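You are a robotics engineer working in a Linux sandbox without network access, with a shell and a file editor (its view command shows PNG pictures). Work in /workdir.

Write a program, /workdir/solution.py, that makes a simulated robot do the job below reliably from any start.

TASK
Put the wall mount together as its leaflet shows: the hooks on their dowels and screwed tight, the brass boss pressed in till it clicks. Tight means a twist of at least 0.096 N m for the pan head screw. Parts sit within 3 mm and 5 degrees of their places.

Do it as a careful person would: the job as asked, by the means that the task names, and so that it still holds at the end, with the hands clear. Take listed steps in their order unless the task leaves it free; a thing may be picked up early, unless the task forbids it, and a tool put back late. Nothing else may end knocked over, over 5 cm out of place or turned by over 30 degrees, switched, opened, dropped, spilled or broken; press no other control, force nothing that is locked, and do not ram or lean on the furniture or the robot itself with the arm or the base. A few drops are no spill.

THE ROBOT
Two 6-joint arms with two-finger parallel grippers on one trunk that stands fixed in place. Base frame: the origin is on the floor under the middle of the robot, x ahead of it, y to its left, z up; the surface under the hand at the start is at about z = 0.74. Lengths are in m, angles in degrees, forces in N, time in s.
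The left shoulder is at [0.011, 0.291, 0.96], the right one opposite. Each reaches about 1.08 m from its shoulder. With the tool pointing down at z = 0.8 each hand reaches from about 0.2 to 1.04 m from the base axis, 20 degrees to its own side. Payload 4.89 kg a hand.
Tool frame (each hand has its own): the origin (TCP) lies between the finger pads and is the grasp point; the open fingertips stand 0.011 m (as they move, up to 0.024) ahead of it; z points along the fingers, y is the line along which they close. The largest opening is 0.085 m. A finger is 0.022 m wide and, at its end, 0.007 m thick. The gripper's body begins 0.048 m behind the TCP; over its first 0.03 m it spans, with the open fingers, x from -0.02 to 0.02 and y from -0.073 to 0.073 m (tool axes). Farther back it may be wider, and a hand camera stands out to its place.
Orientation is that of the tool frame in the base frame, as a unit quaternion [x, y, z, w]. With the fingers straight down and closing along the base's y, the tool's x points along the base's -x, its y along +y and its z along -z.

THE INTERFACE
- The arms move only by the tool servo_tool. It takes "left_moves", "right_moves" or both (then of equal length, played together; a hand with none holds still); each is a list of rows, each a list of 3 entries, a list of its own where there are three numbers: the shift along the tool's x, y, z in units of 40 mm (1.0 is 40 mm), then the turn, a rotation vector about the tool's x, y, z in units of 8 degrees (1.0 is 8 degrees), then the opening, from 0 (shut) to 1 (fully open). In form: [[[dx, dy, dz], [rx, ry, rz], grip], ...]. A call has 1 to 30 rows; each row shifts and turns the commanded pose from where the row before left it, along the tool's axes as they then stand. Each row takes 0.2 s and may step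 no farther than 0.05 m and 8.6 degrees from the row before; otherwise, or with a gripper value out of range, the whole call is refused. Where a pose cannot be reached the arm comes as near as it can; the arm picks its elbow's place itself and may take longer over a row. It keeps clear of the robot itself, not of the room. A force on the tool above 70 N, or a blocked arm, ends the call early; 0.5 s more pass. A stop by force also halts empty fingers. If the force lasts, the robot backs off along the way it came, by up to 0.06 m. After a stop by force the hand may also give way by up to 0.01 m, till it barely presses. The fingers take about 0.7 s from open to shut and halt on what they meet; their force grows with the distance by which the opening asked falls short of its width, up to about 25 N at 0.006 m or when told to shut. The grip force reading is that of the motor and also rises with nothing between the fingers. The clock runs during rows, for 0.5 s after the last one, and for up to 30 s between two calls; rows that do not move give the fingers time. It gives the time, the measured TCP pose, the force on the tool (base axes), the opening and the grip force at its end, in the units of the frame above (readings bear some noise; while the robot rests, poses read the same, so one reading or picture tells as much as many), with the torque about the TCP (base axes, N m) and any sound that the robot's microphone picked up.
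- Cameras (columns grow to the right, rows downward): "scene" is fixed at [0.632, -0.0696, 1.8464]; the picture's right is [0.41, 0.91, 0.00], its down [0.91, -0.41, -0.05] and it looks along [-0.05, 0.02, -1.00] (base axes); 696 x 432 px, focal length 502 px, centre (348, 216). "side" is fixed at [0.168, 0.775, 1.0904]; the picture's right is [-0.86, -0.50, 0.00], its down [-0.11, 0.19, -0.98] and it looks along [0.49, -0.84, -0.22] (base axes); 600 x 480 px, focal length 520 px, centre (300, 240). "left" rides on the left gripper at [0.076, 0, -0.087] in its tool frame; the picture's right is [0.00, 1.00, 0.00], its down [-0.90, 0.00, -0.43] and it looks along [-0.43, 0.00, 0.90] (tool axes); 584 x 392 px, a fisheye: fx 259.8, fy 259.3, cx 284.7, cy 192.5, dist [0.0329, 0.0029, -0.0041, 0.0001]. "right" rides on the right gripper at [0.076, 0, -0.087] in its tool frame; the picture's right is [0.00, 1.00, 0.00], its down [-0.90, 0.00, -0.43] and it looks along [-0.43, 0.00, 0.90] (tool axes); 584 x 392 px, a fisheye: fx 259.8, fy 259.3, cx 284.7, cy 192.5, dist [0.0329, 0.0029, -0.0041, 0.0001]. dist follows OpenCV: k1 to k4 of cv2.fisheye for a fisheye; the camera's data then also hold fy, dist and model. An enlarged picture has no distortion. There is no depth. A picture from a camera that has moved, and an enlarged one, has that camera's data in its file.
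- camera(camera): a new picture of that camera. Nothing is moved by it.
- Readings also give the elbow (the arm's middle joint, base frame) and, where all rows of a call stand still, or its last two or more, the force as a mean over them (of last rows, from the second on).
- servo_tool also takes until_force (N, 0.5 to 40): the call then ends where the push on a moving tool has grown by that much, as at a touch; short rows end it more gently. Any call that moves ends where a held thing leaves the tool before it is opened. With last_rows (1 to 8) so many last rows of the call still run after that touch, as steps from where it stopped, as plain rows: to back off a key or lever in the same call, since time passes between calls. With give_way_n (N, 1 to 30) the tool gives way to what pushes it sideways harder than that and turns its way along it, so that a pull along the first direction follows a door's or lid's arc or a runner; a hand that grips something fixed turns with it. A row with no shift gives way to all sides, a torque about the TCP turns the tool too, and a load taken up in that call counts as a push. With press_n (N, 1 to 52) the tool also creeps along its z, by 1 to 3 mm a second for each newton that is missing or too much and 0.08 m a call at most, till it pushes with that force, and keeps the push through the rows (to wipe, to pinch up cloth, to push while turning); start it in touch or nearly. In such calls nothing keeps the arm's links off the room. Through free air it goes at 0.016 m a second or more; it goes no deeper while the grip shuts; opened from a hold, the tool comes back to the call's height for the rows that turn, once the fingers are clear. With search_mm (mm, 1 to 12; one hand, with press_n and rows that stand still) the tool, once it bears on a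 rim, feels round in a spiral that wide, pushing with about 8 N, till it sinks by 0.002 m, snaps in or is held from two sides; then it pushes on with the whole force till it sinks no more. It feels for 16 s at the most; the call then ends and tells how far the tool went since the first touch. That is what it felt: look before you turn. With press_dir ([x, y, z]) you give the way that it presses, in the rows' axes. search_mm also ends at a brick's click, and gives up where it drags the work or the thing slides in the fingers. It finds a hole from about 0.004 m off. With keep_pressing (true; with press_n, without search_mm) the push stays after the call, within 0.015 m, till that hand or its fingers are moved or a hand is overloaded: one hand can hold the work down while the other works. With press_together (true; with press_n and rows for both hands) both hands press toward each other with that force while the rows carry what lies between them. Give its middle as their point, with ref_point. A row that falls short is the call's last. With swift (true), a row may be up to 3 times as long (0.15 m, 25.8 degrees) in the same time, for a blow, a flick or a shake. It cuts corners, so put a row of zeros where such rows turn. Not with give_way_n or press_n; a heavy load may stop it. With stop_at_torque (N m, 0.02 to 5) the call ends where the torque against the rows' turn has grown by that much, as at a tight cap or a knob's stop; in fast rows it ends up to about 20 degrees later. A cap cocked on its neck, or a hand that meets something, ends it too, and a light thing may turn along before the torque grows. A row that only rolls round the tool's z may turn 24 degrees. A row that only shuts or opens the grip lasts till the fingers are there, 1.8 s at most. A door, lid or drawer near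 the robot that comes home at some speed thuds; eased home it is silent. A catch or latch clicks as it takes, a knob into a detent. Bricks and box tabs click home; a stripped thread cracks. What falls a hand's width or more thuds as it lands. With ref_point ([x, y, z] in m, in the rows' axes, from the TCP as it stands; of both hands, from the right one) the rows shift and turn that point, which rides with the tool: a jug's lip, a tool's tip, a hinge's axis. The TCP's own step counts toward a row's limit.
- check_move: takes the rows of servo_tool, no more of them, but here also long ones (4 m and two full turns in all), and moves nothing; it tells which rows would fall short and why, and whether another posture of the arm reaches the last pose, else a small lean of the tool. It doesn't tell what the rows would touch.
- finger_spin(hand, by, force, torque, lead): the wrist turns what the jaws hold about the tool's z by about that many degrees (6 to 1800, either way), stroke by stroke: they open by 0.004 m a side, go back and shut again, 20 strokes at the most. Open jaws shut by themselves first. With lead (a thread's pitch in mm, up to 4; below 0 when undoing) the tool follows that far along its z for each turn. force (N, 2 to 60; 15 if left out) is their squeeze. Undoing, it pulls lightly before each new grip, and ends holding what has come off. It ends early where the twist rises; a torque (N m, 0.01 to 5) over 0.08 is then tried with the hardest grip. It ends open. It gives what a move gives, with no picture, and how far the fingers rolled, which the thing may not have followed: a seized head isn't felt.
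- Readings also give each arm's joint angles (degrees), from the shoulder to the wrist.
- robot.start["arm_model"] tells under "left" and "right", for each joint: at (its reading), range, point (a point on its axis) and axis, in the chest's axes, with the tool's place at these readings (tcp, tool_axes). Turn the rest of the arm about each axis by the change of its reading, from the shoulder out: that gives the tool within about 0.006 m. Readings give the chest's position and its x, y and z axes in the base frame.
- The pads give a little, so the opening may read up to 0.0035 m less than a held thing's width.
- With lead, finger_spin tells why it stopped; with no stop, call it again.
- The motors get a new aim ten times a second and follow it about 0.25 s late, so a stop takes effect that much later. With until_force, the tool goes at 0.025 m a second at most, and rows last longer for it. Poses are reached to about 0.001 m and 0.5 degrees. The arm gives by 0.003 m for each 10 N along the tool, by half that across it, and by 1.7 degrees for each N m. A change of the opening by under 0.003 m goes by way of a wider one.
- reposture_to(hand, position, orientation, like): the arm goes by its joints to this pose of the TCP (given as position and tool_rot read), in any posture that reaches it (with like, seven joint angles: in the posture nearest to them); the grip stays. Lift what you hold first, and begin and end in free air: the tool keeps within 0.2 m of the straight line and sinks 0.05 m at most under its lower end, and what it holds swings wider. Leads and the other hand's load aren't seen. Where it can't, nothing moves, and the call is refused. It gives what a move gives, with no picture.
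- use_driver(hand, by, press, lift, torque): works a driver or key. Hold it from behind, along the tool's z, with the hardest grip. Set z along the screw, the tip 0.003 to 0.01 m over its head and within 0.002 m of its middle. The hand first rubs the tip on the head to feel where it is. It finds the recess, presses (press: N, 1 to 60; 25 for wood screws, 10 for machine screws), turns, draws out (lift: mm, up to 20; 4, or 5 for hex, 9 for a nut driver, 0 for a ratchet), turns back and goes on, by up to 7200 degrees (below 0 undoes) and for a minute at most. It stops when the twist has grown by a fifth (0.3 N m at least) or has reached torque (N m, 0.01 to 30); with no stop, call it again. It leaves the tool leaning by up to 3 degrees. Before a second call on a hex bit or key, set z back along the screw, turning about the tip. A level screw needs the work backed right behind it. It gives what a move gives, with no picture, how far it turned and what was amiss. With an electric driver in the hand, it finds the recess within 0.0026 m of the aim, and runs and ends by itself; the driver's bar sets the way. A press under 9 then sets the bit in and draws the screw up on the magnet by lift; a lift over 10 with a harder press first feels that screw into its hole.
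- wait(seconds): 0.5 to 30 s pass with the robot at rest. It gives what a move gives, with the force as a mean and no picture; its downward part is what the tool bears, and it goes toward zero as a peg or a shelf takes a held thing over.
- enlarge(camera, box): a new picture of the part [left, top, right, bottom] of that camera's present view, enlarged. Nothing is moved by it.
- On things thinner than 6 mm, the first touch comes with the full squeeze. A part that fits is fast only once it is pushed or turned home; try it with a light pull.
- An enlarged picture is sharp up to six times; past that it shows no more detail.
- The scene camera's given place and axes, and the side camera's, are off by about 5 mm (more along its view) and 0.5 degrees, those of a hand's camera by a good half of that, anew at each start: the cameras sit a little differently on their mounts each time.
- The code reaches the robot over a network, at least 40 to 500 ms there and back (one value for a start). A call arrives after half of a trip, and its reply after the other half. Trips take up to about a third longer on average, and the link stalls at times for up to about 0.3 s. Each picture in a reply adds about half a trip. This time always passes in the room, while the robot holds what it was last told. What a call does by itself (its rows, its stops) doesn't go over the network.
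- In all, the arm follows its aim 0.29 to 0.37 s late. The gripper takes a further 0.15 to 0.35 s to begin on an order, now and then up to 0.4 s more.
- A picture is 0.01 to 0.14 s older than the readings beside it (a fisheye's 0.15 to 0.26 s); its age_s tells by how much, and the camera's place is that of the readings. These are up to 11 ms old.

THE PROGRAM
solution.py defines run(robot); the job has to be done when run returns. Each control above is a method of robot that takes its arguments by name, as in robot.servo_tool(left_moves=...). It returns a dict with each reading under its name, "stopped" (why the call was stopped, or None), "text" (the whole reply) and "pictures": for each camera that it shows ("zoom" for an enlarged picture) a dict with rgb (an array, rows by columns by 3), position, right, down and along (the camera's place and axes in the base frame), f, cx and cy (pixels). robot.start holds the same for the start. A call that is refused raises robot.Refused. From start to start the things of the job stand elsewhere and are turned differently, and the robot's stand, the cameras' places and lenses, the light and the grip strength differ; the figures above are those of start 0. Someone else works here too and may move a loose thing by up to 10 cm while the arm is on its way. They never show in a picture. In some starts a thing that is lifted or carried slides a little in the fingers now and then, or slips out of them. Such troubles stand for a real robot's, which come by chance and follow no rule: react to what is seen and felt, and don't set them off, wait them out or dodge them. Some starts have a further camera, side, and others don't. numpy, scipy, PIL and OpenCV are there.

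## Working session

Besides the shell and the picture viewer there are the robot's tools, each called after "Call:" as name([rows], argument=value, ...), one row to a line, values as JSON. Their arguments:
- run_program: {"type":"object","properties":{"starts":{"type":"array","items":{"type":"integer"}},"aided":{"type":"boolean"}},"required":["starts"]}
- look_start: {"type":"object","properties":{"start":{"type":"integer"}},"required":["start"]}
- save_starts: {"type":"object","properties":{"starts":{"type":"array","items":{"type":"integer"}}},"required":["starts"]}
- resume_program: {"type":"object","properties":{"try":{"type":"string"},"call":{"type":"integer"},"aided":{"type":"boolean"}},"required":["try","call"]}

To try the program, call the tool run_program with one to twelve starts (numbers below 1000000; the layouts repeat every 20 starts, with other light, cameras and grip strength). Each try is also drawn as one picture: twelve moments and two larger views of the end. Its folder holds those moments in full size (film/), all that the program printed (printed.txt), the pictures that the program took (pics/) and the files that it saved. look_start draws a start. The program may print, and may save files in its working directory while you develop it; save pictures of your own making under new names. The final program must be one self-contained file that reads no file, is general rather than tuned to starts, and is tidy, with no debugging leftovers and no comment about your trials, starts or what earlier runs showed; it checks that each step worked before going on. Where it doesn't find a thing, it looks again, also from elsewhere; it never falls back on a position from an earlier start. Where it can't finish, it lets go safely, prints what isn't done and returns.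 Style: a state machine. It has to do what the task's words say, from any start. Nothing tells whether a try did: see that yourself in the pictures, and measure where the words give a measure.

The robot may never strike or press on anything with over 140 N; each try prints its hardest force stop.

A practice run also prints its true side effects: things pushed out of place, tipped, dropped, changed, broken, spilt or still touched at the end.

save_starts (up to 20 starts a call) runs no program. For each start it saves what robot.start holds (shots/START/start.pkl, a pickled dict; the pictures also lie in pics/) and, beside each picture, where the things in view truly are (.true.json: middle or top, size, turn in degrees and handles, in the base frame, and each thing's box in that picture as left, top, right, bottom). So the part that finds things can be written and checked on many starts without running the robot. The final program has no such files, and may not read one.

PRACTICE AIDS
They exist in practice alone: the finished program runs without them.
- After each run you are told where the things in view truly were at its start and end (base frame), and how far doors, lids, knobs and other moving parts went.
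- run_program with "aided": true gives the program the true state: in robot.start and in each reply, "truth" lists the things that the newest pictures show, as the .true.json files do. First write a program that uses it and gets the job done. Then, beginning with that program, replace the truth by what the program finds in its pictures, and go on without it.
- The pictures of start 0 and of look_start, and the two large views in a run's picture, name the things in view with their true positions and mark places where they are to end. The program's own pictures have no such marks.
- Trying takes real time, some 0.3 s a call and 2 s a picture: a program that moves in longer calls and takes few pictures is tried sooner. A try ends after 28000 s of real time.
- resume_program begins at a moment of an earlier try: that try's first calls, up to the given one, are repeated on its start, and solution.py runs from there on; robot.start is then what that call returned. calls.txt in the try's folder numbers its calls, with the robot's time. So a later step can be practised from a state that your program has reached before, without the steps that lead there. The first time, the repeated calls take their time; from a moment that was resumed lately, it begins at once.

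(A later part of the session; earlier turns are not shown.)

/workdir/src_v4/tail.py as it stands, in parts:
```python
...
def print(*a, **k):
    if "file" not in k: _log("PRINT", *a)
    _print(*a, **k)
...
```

View /workdir/v/ends.png

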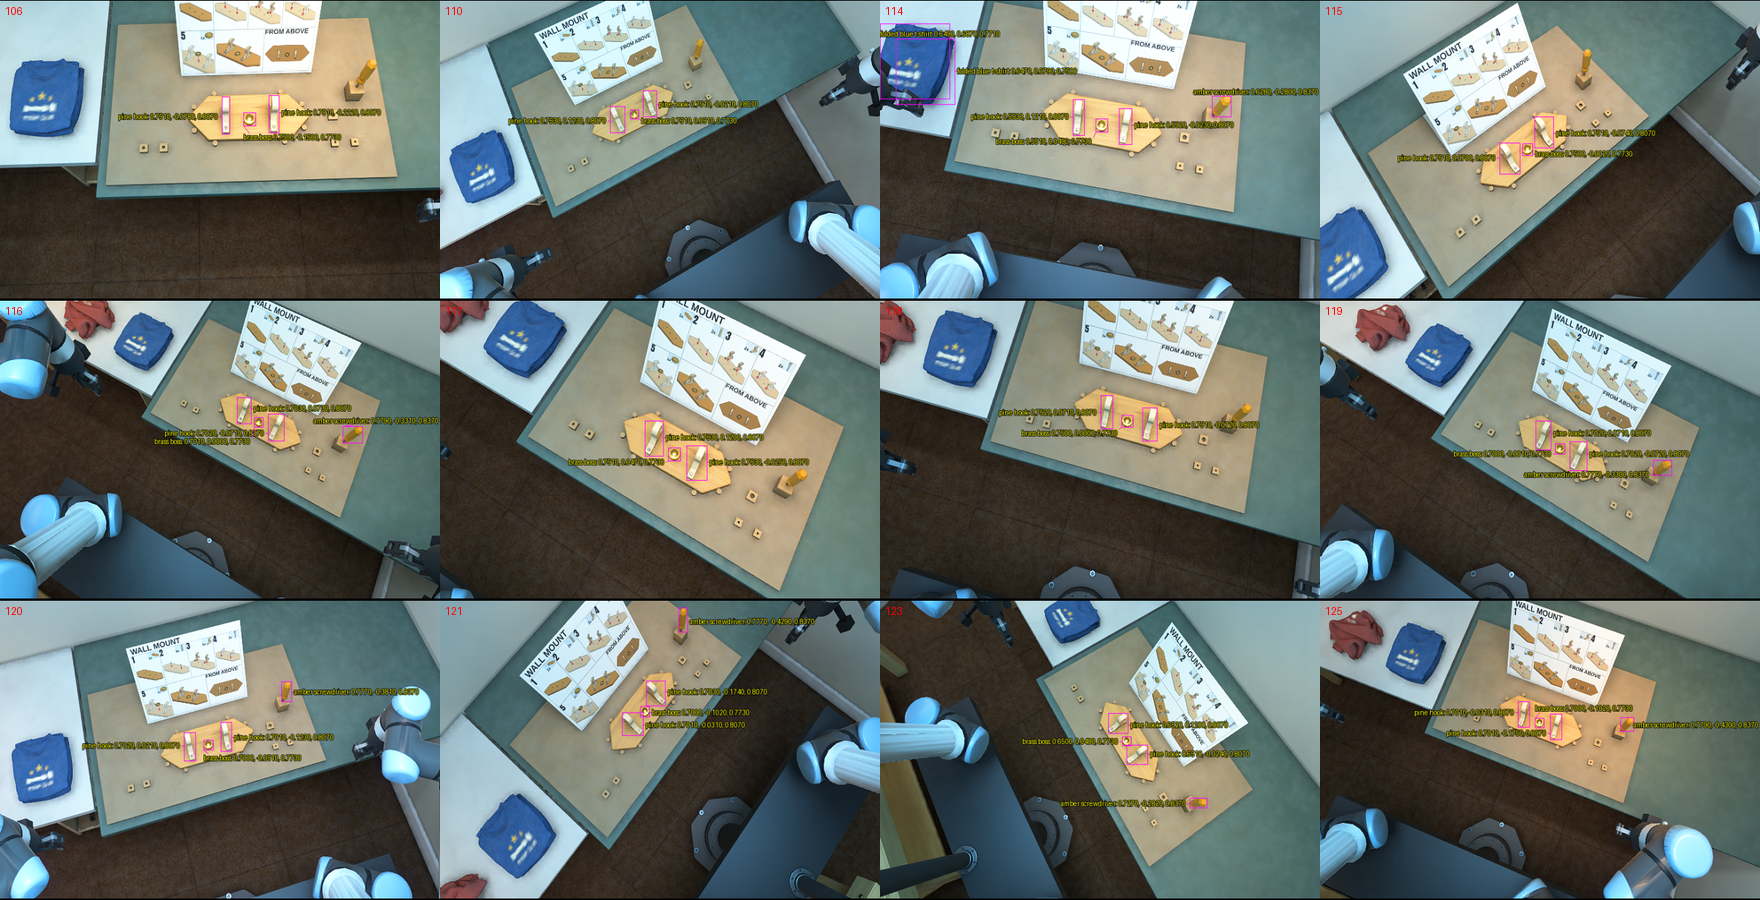

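Call:
run_program(starts=[202,204,207,208,209,211,212,213])

```text
start 202: the program ran to its end; ended at 968 s after 315 calls; force stops 0; side effects: none; picture: runs/021_start202/film.png
truly, at the start (base frame, m): beech dowel middle [0.599, 0.119, 0.767], turned 111.0 degrees; pine hook middle [0.649, 0.126, 0.788], turned -150.0 degrees; beech dowel middle [0.654, 0.328, 0.767], turned 33.0 degrees; pine hook middle [0.811, 0.364, 0.788], turned 8.0 degrees; pan head screw middle [0.627, -0.323, 0.766], turned 149.0 degrees; pan head screw middle [0.672, -0.088, 0.766], turned -86.0 degrees; brass boss middle [0.742, -0.364, 0.762], turned 146.0 degrees; pointed oiled plaque middle [0.763, -0.05, 0.761], turned -90.0 degrees; amber screwdriver middle [0.828, -0.379, 0.837], turned -90.0 degrees; wall mount project board middle [0.838, -0.05, 0.771], turned -90.0 degrees
truly, at the end (base frame, m): beech dowel middle [0.769, 0.02, 0.771], turned 109.0 degrees; pine hook middle [0.752, -0.124, 0.807], turned -90.0 degrees; beech dowel middle [0.767, -0.124, 0.771], turned 34.0 degrees; pine hook middle [0.753, 0.02, 0.807], turned -90.0 degrees; pan head screw middle [0.724, 0.021, 0.773], turned 137.0 degrees; pan head screw middle [0.722, -0.123, 0.773], turned -101.0 degrees; brass boss middle [0.751, -0.052, 0.773], turned -153.0 degrees
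Setback while about to press in the boss: the boss is not where it was

start 204: the program ran to its end; ended at 968 s after 343 calls; force stops 0; side effects: none; picture: runs/021_start204/film.png
truly, at the start (base frame, m): beech dowel middle [0.368, 0.151, 0.767], turned 59.0 degrees; pine hook middle [0.36, 0.248, 0.788], turned -106.0 degrees; beech dowel middle [0.397, 0.349, 0.767], turned -92.0 degrees; pine hook middle [0.581, 0.227, 0.788], turned 30.0 degrees; pan head screw middle [0.512, -0.335, 0.766], turned -60.0 degrees; pan head screw middle [0.32, -0.102, 0.766], turned -56.0 degrees; brass boss middle [0.359, -0.019, 0.762], turned 89.0 degrees; amber screwdriver middle [0.528, -0.379, 0.837], turned -90.0 degrees; wall mount leaflet middle [0.7, -0.05, 0.885], turned -90.0 degrees; pointed oiled plaque middle [0.463, -0.05, 0.761], turned -90.0 degrees; wall mount project board middle [0.538, -0.05, 0.771], turned -90.0 degrees; folded blue t-shirt middle [0.549, 0.587, 0.771], turned -89.0 degrees; folded blue t-shirt middle [0.547, 0.579, 0.75], turned -91.0 degrees
truly, at the end (base frame, m): beech dowel middle [0.469, 0.021, 0.771], turned 57.0 degrees; pine hook middle [0.451, -0.122, 0.807], turned -91.0 degrees; beech dowel middle [0.467, -0.122, 0.771], turned -100.0 degrees; pine hook middle [0.453, 0.022, 0.807], turned -90.0 degrees; pan head screw middle [0.422, -0.122, 0.773], turned -21.0 degrees; pan head screw middle [0.424, 0.022, 0.773], turned -75.0 degrees; brass boss middle [0.451, -0.05, 0.773], turned 100.0 degrees; amber screwdriver middle [0.528, -0.38, 0.837], turned -98.0 degrees; folded blue t-shirt middle [0.549, 0.587, 0.771], turned -89.0 degrees; folded blue t-shirt middle [0.547, 0.579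, 0.75], turned -91.0 degrees
Setback while about to press in the boss: the right hand did not get through: stopped in row 11 (right hand): the held thing left the tool; the commanded pose is now the measured one
Setback while about to press in the boss: the boss is not to be seen in its place

start 207: the program ran to its end; ended at 795 s after 309 calls; force stops 0; side effects: none; picture: runs/021_start207/film.png
truly, at the start (base frame, m): beech dowel middle [0.816, 0.285, 0.767], turned 81.0 degrees; pine hook middle [0.792, 0.141, 0.788], turned -115.0 degrees; beech dowel middle [0.612, 0.288, 0.767], turned 33.0 degrees; pine hook middle [0.593, 0.149, 0.788], turned -12.0 degrees; pan head screw middle [0.594, -0.168, 0.766], turned 102.0 degrees; pan head screw middle [0.606, -0.488, 0.766], turned -40.0 degrees; brass boss middle [0.802, -0.337, 0.762], turned 33.0 degrees; amber screwdriver middle [0.778, -0.429, 0.837], turned -90.0 degrees; pointed oiled plaque middle [0.713, -0.1, 0.761], turned -90.0 degrees; wall mount project board middle [0.788, -0.1, 0.771], turned -90.0 degrees; wall mount leaflet middle [0.95, -0.1, 0.885], turned -90.0 degrees
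truly, at the end (base frame, m): beech dowel middle [0.716, -0.031, 0.771], turned 79.0 degrees; pine hook middle [0.701, -0.031, 0.807], turned -90.0 degrees; beech dowel middle [0.716, -0.175, 0.771], turned 34.0 degrees; pine hook middle [0.701, -0.175, 0.807], turned -89.0 degrees; pan head screw middle [0.672, -0.174, 0.773], turned 85.0 degrees; pan head screw middle [0.672, -0.03, 0.773], turned -60.0 degrees; brass boss middle [0.7, -0.102, 0.773], turned -56.0 degrees; amber screwdriver middle [0.777, -0.432, 0.837], turned -99.0 degrees

start 208: the program ran to its end; ended at 898 s after 282 calls; force stops 0; side effects: none; picture: runs/021_start208/film.png
truly, at the start (base frame, m): beech dowel middle [0.624, 0.064, 0.767], turned -36.0 degrees; pine hook middle [0.582, -0.073, 0.788], turned -166.0 degrees; beech dowel middle [0.648, 0.319, 0.767], turned -144.0 degrees; pine hook middle [0.892, 0.267, 0.788], turned -1.0 degrees; pan head screw middle [0.823, -0.278, 0.766], turned 122.0 degrees; pan head screw middle [0.64, -0.364, 0.766], turned 168.0 degrees; brass boss middle [0.708, -0.364, 0.762], turned 59.0 degrees; amber screwdriver middle [0.828, -0.381, 0.837], turned -90.0 degrees; pointed oiled plaque middle [0.763, -0.05, 0.761], turned -90.0 degrees; wall mount project board middle [0.838, -0.05, 0.771], turned -90.0 degrees
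truly, at the end (base frame, m): beech dowel middle [0.769, 0.021, 0.771], turned -36.0 degrees; pine hook middle [0.751, -0.123, 0.807], turned -91.0 degrees; beech dowel middle [0.767, -0.123, 0.771], turned -147.0 degrees; pine hook middle [0.753, 0.021, 0.807], turned -91.0 degrees; pan head screw middle [0.722, -0.123, 0.773], turned 87.0 degrees; pan head screw middle [0.724, 0.021, 0.773], turned 146.0 degrees; brass boss middle [0.751, -0.051, 0.773], turned 121.0 degrees

start 209: the program ran to its end; ended at 1190 s after 370 calls; force stops 0; side effects: none; picture: runs/021_start209/film.png
truly, at the start (base frame, m): beech dowel middle [0.594, 0.07, 0.767], turned -56.0 degrees; pine hook middle [0.876, 0.189, 0.788], turned 169.0 degrees; beech dowel middle [0.641, 0.168, 0.767], turned 151.0 degrees; pine hook middle [0.877, 0.269, 0.788], turned 110.0 degrees; pan head screw middle [0.675, -0.117, 0.766], turned -62.0 degrees; pan head screw middle [0.705, -0.354, 0.766], turned 14.0 degrees; brass boss middle [0.644, -0.176, 0.762], turned -42.0 degrees; amber screwdriver middle [0.828, -0.429, 0.837], turned -90.0 degrees
truly, at the end (base frame, m): beech dowel middle [0.766, -0.175, 0.771], turned -56.0 degrees; pine hook middle [0.751, -0.175, 0.807], turned -90.0 degrees; beech dowel middle [0.767, -0.031, 0.771], turned 145.0 degrees; pine hook middle [0.752, -0.031, 0.807], turned -91.0 degrees; pan head screw middle [0.722, -0.174, 0.773], turned -77.0 degrees; pan head screw middle [0.722, -0.03, 0.773], turned -1.0 degrees; brass boss middle [0.75, -0.102, 0.773], turned -103.0 degrees
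Setback while about to put in the right screw: the place for the part is not to be seen
Setback while about to put in the right screw: the place for the part is not to be seen
Setback while about to tighten the right screw: the screw is not yet down and tight
Setback while about to tighten the right screw: the screw is not yet down and tight
Setback while about to tighten the right screw: the screwdriver has slid too far in the fingers
Setback while about to tighten the right screw: the screwdriver has to be taken anew from its stand

start 211: the program ran to its end; ended at 959 s after 349 calls; force stops 0; side effects: none; picture: runs/021_start211/film.png
truly, at the start (base frame, m): beech dowel middle [0.776, 0.164, 0.767], turned 160.0 degrees; pine hook middle [0.87, 0.188, 0.788], turned 79.0 degrees; beech dowel middle [0.602, 0.209, 0.767], turned -102.0 degrees; pine hook middle [0.623, 0.039, 0.788], turned 3.0 degrees; pan head screw middle [0.756, -0.426, 0.766], turned -83.0 degrees; pan head screw middle [0.72, -0.45, 0.766], turned -103.0 degrees; brass boss middle [0.628, -0.371, 0.762], turned 130.0 degrees; amber screwdriver middle [0.828, -0.429, 0.837], turned -90.0 degrees; pointed oiled plaque middle [0.763, -0.1, 0.761], turned -90.0 degrees; wall mount project board middle [0.838, -0.1, 0.771], turned -90.0 degrees
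truly, at the end (base frame, m): beech dowel middle [0.767, -0.025, 0.771], turned 169.0 degrees; pine hook middle [0.752, -0.025, 0.807], turned -89.0 degrees; beech dowel middle [0.767, -0.17, 0.771], turned -102.0 degrees; pine hook middle [0.751, -0.17, 0.807], turned -90.0 degrees; pan head screw middle [0.722, -0.169, 0.773], turned -17.0 degrees; pan head screw middle [0.723, -0.025, 0.773], turned -114.0 degrees; brass boss middle [0.75, -0.097, 0.773], turned 71.0 degrees
Setback while about to tighten the right screw: the screw is not yet down and tight
Setback while about to tighten the right screw: the screwdriver has slid too far in the fingers
Setback while about to tighten the right screw: the screwdriver has to be taken anew from its stand

start 212: the program ran to its end; ended at 866 s after 324 calls; force stops 0; side effects: none; picture: runs/021_start212/film.png
truly, at the start (base frame, m): beech dowel middle [0.739, 0.328, 0.767], turned -126.0 degrees; pine hook middle [0.735, 0.188, 0.788], turned -89.0 degrees; beech dowel middle [0.567, 0.18, 0.767], turned -147.0 degrees; pine hook middle [0.535, 0.23, 0.788], turned -85.0 degrees; pan head screw middle [0.531, -0.294, 0.766], turned 45.0 degrees; pan head screw middle [0.567, -0.457, 0.766], turned 111.0 degrees; brass boss middle [0.553, -0.123, 0.762], turned 97.0 degrees; amber screwdriver middle [0.728, -0.379, 0.837], turned -90.0 degrees; pointed oiled plaque middle [0.663, -0.05, 0.761], turned -90.0 degrees; wall mount project board middle [0.738, -0.05, 0.771], turned -90.0 degrees; wall mount leaflet middle [0.9, -0.05, 0.885], turned -90.0 degrees
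truly, at the end (base frame, m): beech dowel middle [0.667, -0.124, 0.771], turned -124.0 degrees; pine hook middle [0.652, 0.021, 0.807], turned -90.0 degrees; beech dowel middle [0.668, 0.02, 0.771], turned -101.0 degrees; pine hook middle [0.651, -0.124, 0.807], turned -90.0 degrees; pan head screw middle [0.623, 0.02, 0.773], turned 32.0 degrees; pan head screw middle [0.622, -0.124, 0.773], turned 94.0 degrees; brass boss middle [0.65, -0.052, 0.773], turned 158.0 degrees; amber screwdriver middle [0.73, -0.379, 0.837], turned -76.0 degrees

start 213: the program ran to its end; ended at 845 s after 305 calls; force stops 0; side effects: none; picture: runs/021_start213/film.png
truly, at the start (base frame, m): beech dowel middle [0.631, 0.13, 0.767], turned -88.0 degrees; pine hook middle [0.901, 0.233, 0.788], turned 68.0 degrees; beech dowel middle [0.691, 0.233, 0.767], turned -144.0 degrees; pine hook middle [0.617, 0.0, 0.788], turned -177.0 degrees; pan head screw middle [0.672, -0.058, 0.766], turned -1.0 degrees; pan head screw middle [0.827, -0.262, 0.766], turned -156.0 degrees; brass boss middle [0.804, -0.31, 0.762], turned -56.0 degrees; amber screwdriver middle [0.828, -0.379, 0.837], turned -90.0 degrees; pointed oiled plaque middle [0.763, -0.05, 0.761], turned -90.0 degrees; wall mount project board middle [0.838, -0.05, 0.771], turned -90.0 degrees
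truly, at the end (base frame, m): beech dowel middle [0.767, -0.123, 0.771], turned -80.0 degrees; pine hook middle [0.753, 0.021, 0.807], turned -90.0 degrees; beech dowel middle [0.768, 0.021, 0.771], turned -145.0 degrees; pine hook middle [0.751, -0.123, 0.807], turned -91.0 degrees; pan head screw middle [0.724, 0.021, 0.773], turned -17.0 degrees; pan head screw middle [0.722, -0.123, 0.773], turned -177.0 degrees; brass boss middle [0.751, -0.051, 0.773], turned -86.0 degrees
```

```bash
cd /workdir && md5sum solution.py final_v1.py && ls -d runs/021* && python3 -c "
from PIL import Image, ImageDraw
import glob
ds=sorted(glob.glob('runs/021_start*'))
ims=[]
for d in ds:
    im=Image.open(d+'/film.png').convert('RGB'); print(d, im.size)
    c=im.crop((0,600,640,1000)); ImageDraw.Draw(c).text((5,385),d,fill=(255,0,0)); ims.append(c)
for k in range(2):
    S=Image.new('RGB',(1280,800))
    for i,c in enumerate(ims[4*k:4*k+4]): S.paste(c,((i%2)*640,(i//2)*400))
    S.save(f'/workdir/sheet021_{k}.png')
"
```

```text
d36dab65e919e0edd980a97f75d8e73c  solution.py
d36dab65e919e0edd980a97f75d8e73c  final_v1.py
runs/021_start202
runs/021_start204
runs/021_start207
runs/021_start208
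runs/021_start209
runs/021_start211
runs/021_start212
runs/021_start213
runs/021_start202 (1280, 1000)
runs/021_start204 (1280, 1000)
runs/021_start207 (1280, 1000)
runs/021_start208 (1280, 1000)
runs/021_start209 (1280, 1000)
runs/021_start211 (1280, 1000)
runs/021_start212 (1280, 1000)
runs/021_start213 (1280, 1000)
```

View /workdir/sheet021_0.png

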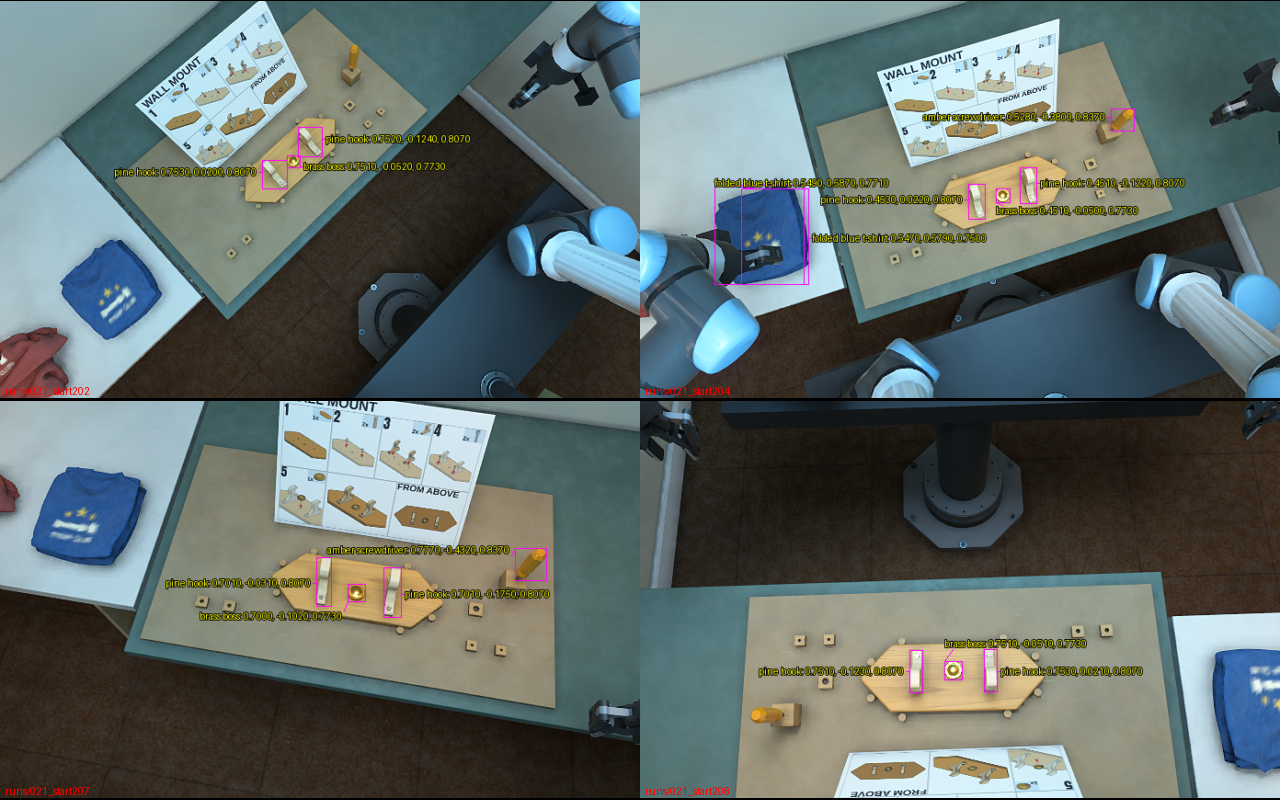

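View /workdir/sheet021_1.png

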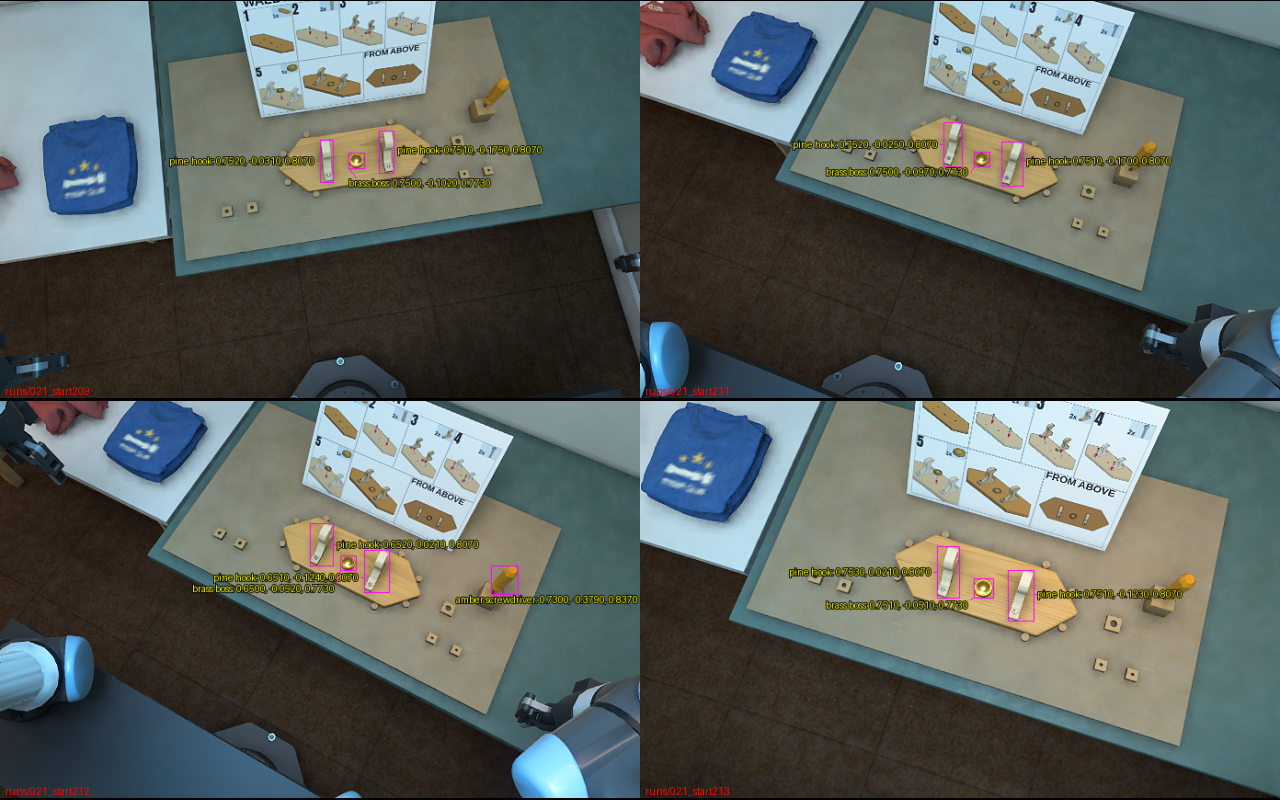

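```bash
cd /workdir && for d in runs/020_start* runs/021_start*; do echo "== $d"; cat $d/printed.txt; done | cut -c1-200; ls runs/021_start202
```

```text
== runs/020_start106
== runs/020_start110
== runs/020_start114
Setback while about to press in the boss: the boss is not where it was
== runs/020_start115
Setback while about to tighten the right screw: the screw is not yet down and tight
Setback while about to tighten the right screw: the screwdriver has slid too far in the fingers
Setback while about to tighten the right screw: the screwdriver has to be taken anew from its stand
== runs/020_start116
== runs/020_start117
Setback while about to press in the boss: the boss is not where it was
== runs/020_start118
== runs/020_start119
== runs/020_start120
== runs/020_start121
Setback while about to put in the right dowel: the dowel does not go in
Setback while about to put in the right dowel: the dowel is not to be made out between the fingers
Setback while about to tighten the right screw: the screw is not yet down and tight
Setback while about to tighten the right screw: the screwdriver has slid too far in the fingers
Setback while about to tighten the right screw: the screwdriver has to be taken anew from its stand
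Setback while about to tighten the right screw: the screw is not yet down and tight
Setback while about to tighten the right screw: the screwdriver has slid too far in the fingers
Setback while about to tighten the right screw: the screwdriver has to be taken anew from its stand
Setback while about to press in the boss: no grasp takes the boss to its place
== runs/020_start123
== runs/020_start125
== runs/021_start202
Setback while about to press in the boss: the boss is not where it was
== runs/021_start204
Setback while about to press in the boss: the right hand did not get through: stopped in row 11 (right hand): the held thing left the tool; the commanded pose is now the measured one
Setback while about to press in the boss: the boss is not to be seen in its place
== runs/021_start207
== runs/021_start208
== runs/021_start209
Setback while about to put in the right screw: the place for the part is not to be seen
Setback while about to put in the right screw: the place for the part is not to be seen
Setback while about to tighten the right screw: the screw is not yet down and tight
Setback while about to tighten the right screw: the screw is not yet down and tight
Setback while about to tighten the right screw: the screwdriver has slid too far in the fingers
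Setback while about to tighten the right screw: the screwdriver has to be taken anew from its stand
== runs/021_start211
Setback while about to tighten the right screw: the screw is not yet down and tight
Setback while about to tighten the right screw: the screwdriver has slid too far in the fingers
Setback while about to tighten the right screw: the screwdriver has to be taken anew from its stand
== runs/021_start212
== runs/021_start213
calls.txt
film
film.png
pics
printed.txt
solution.py
```

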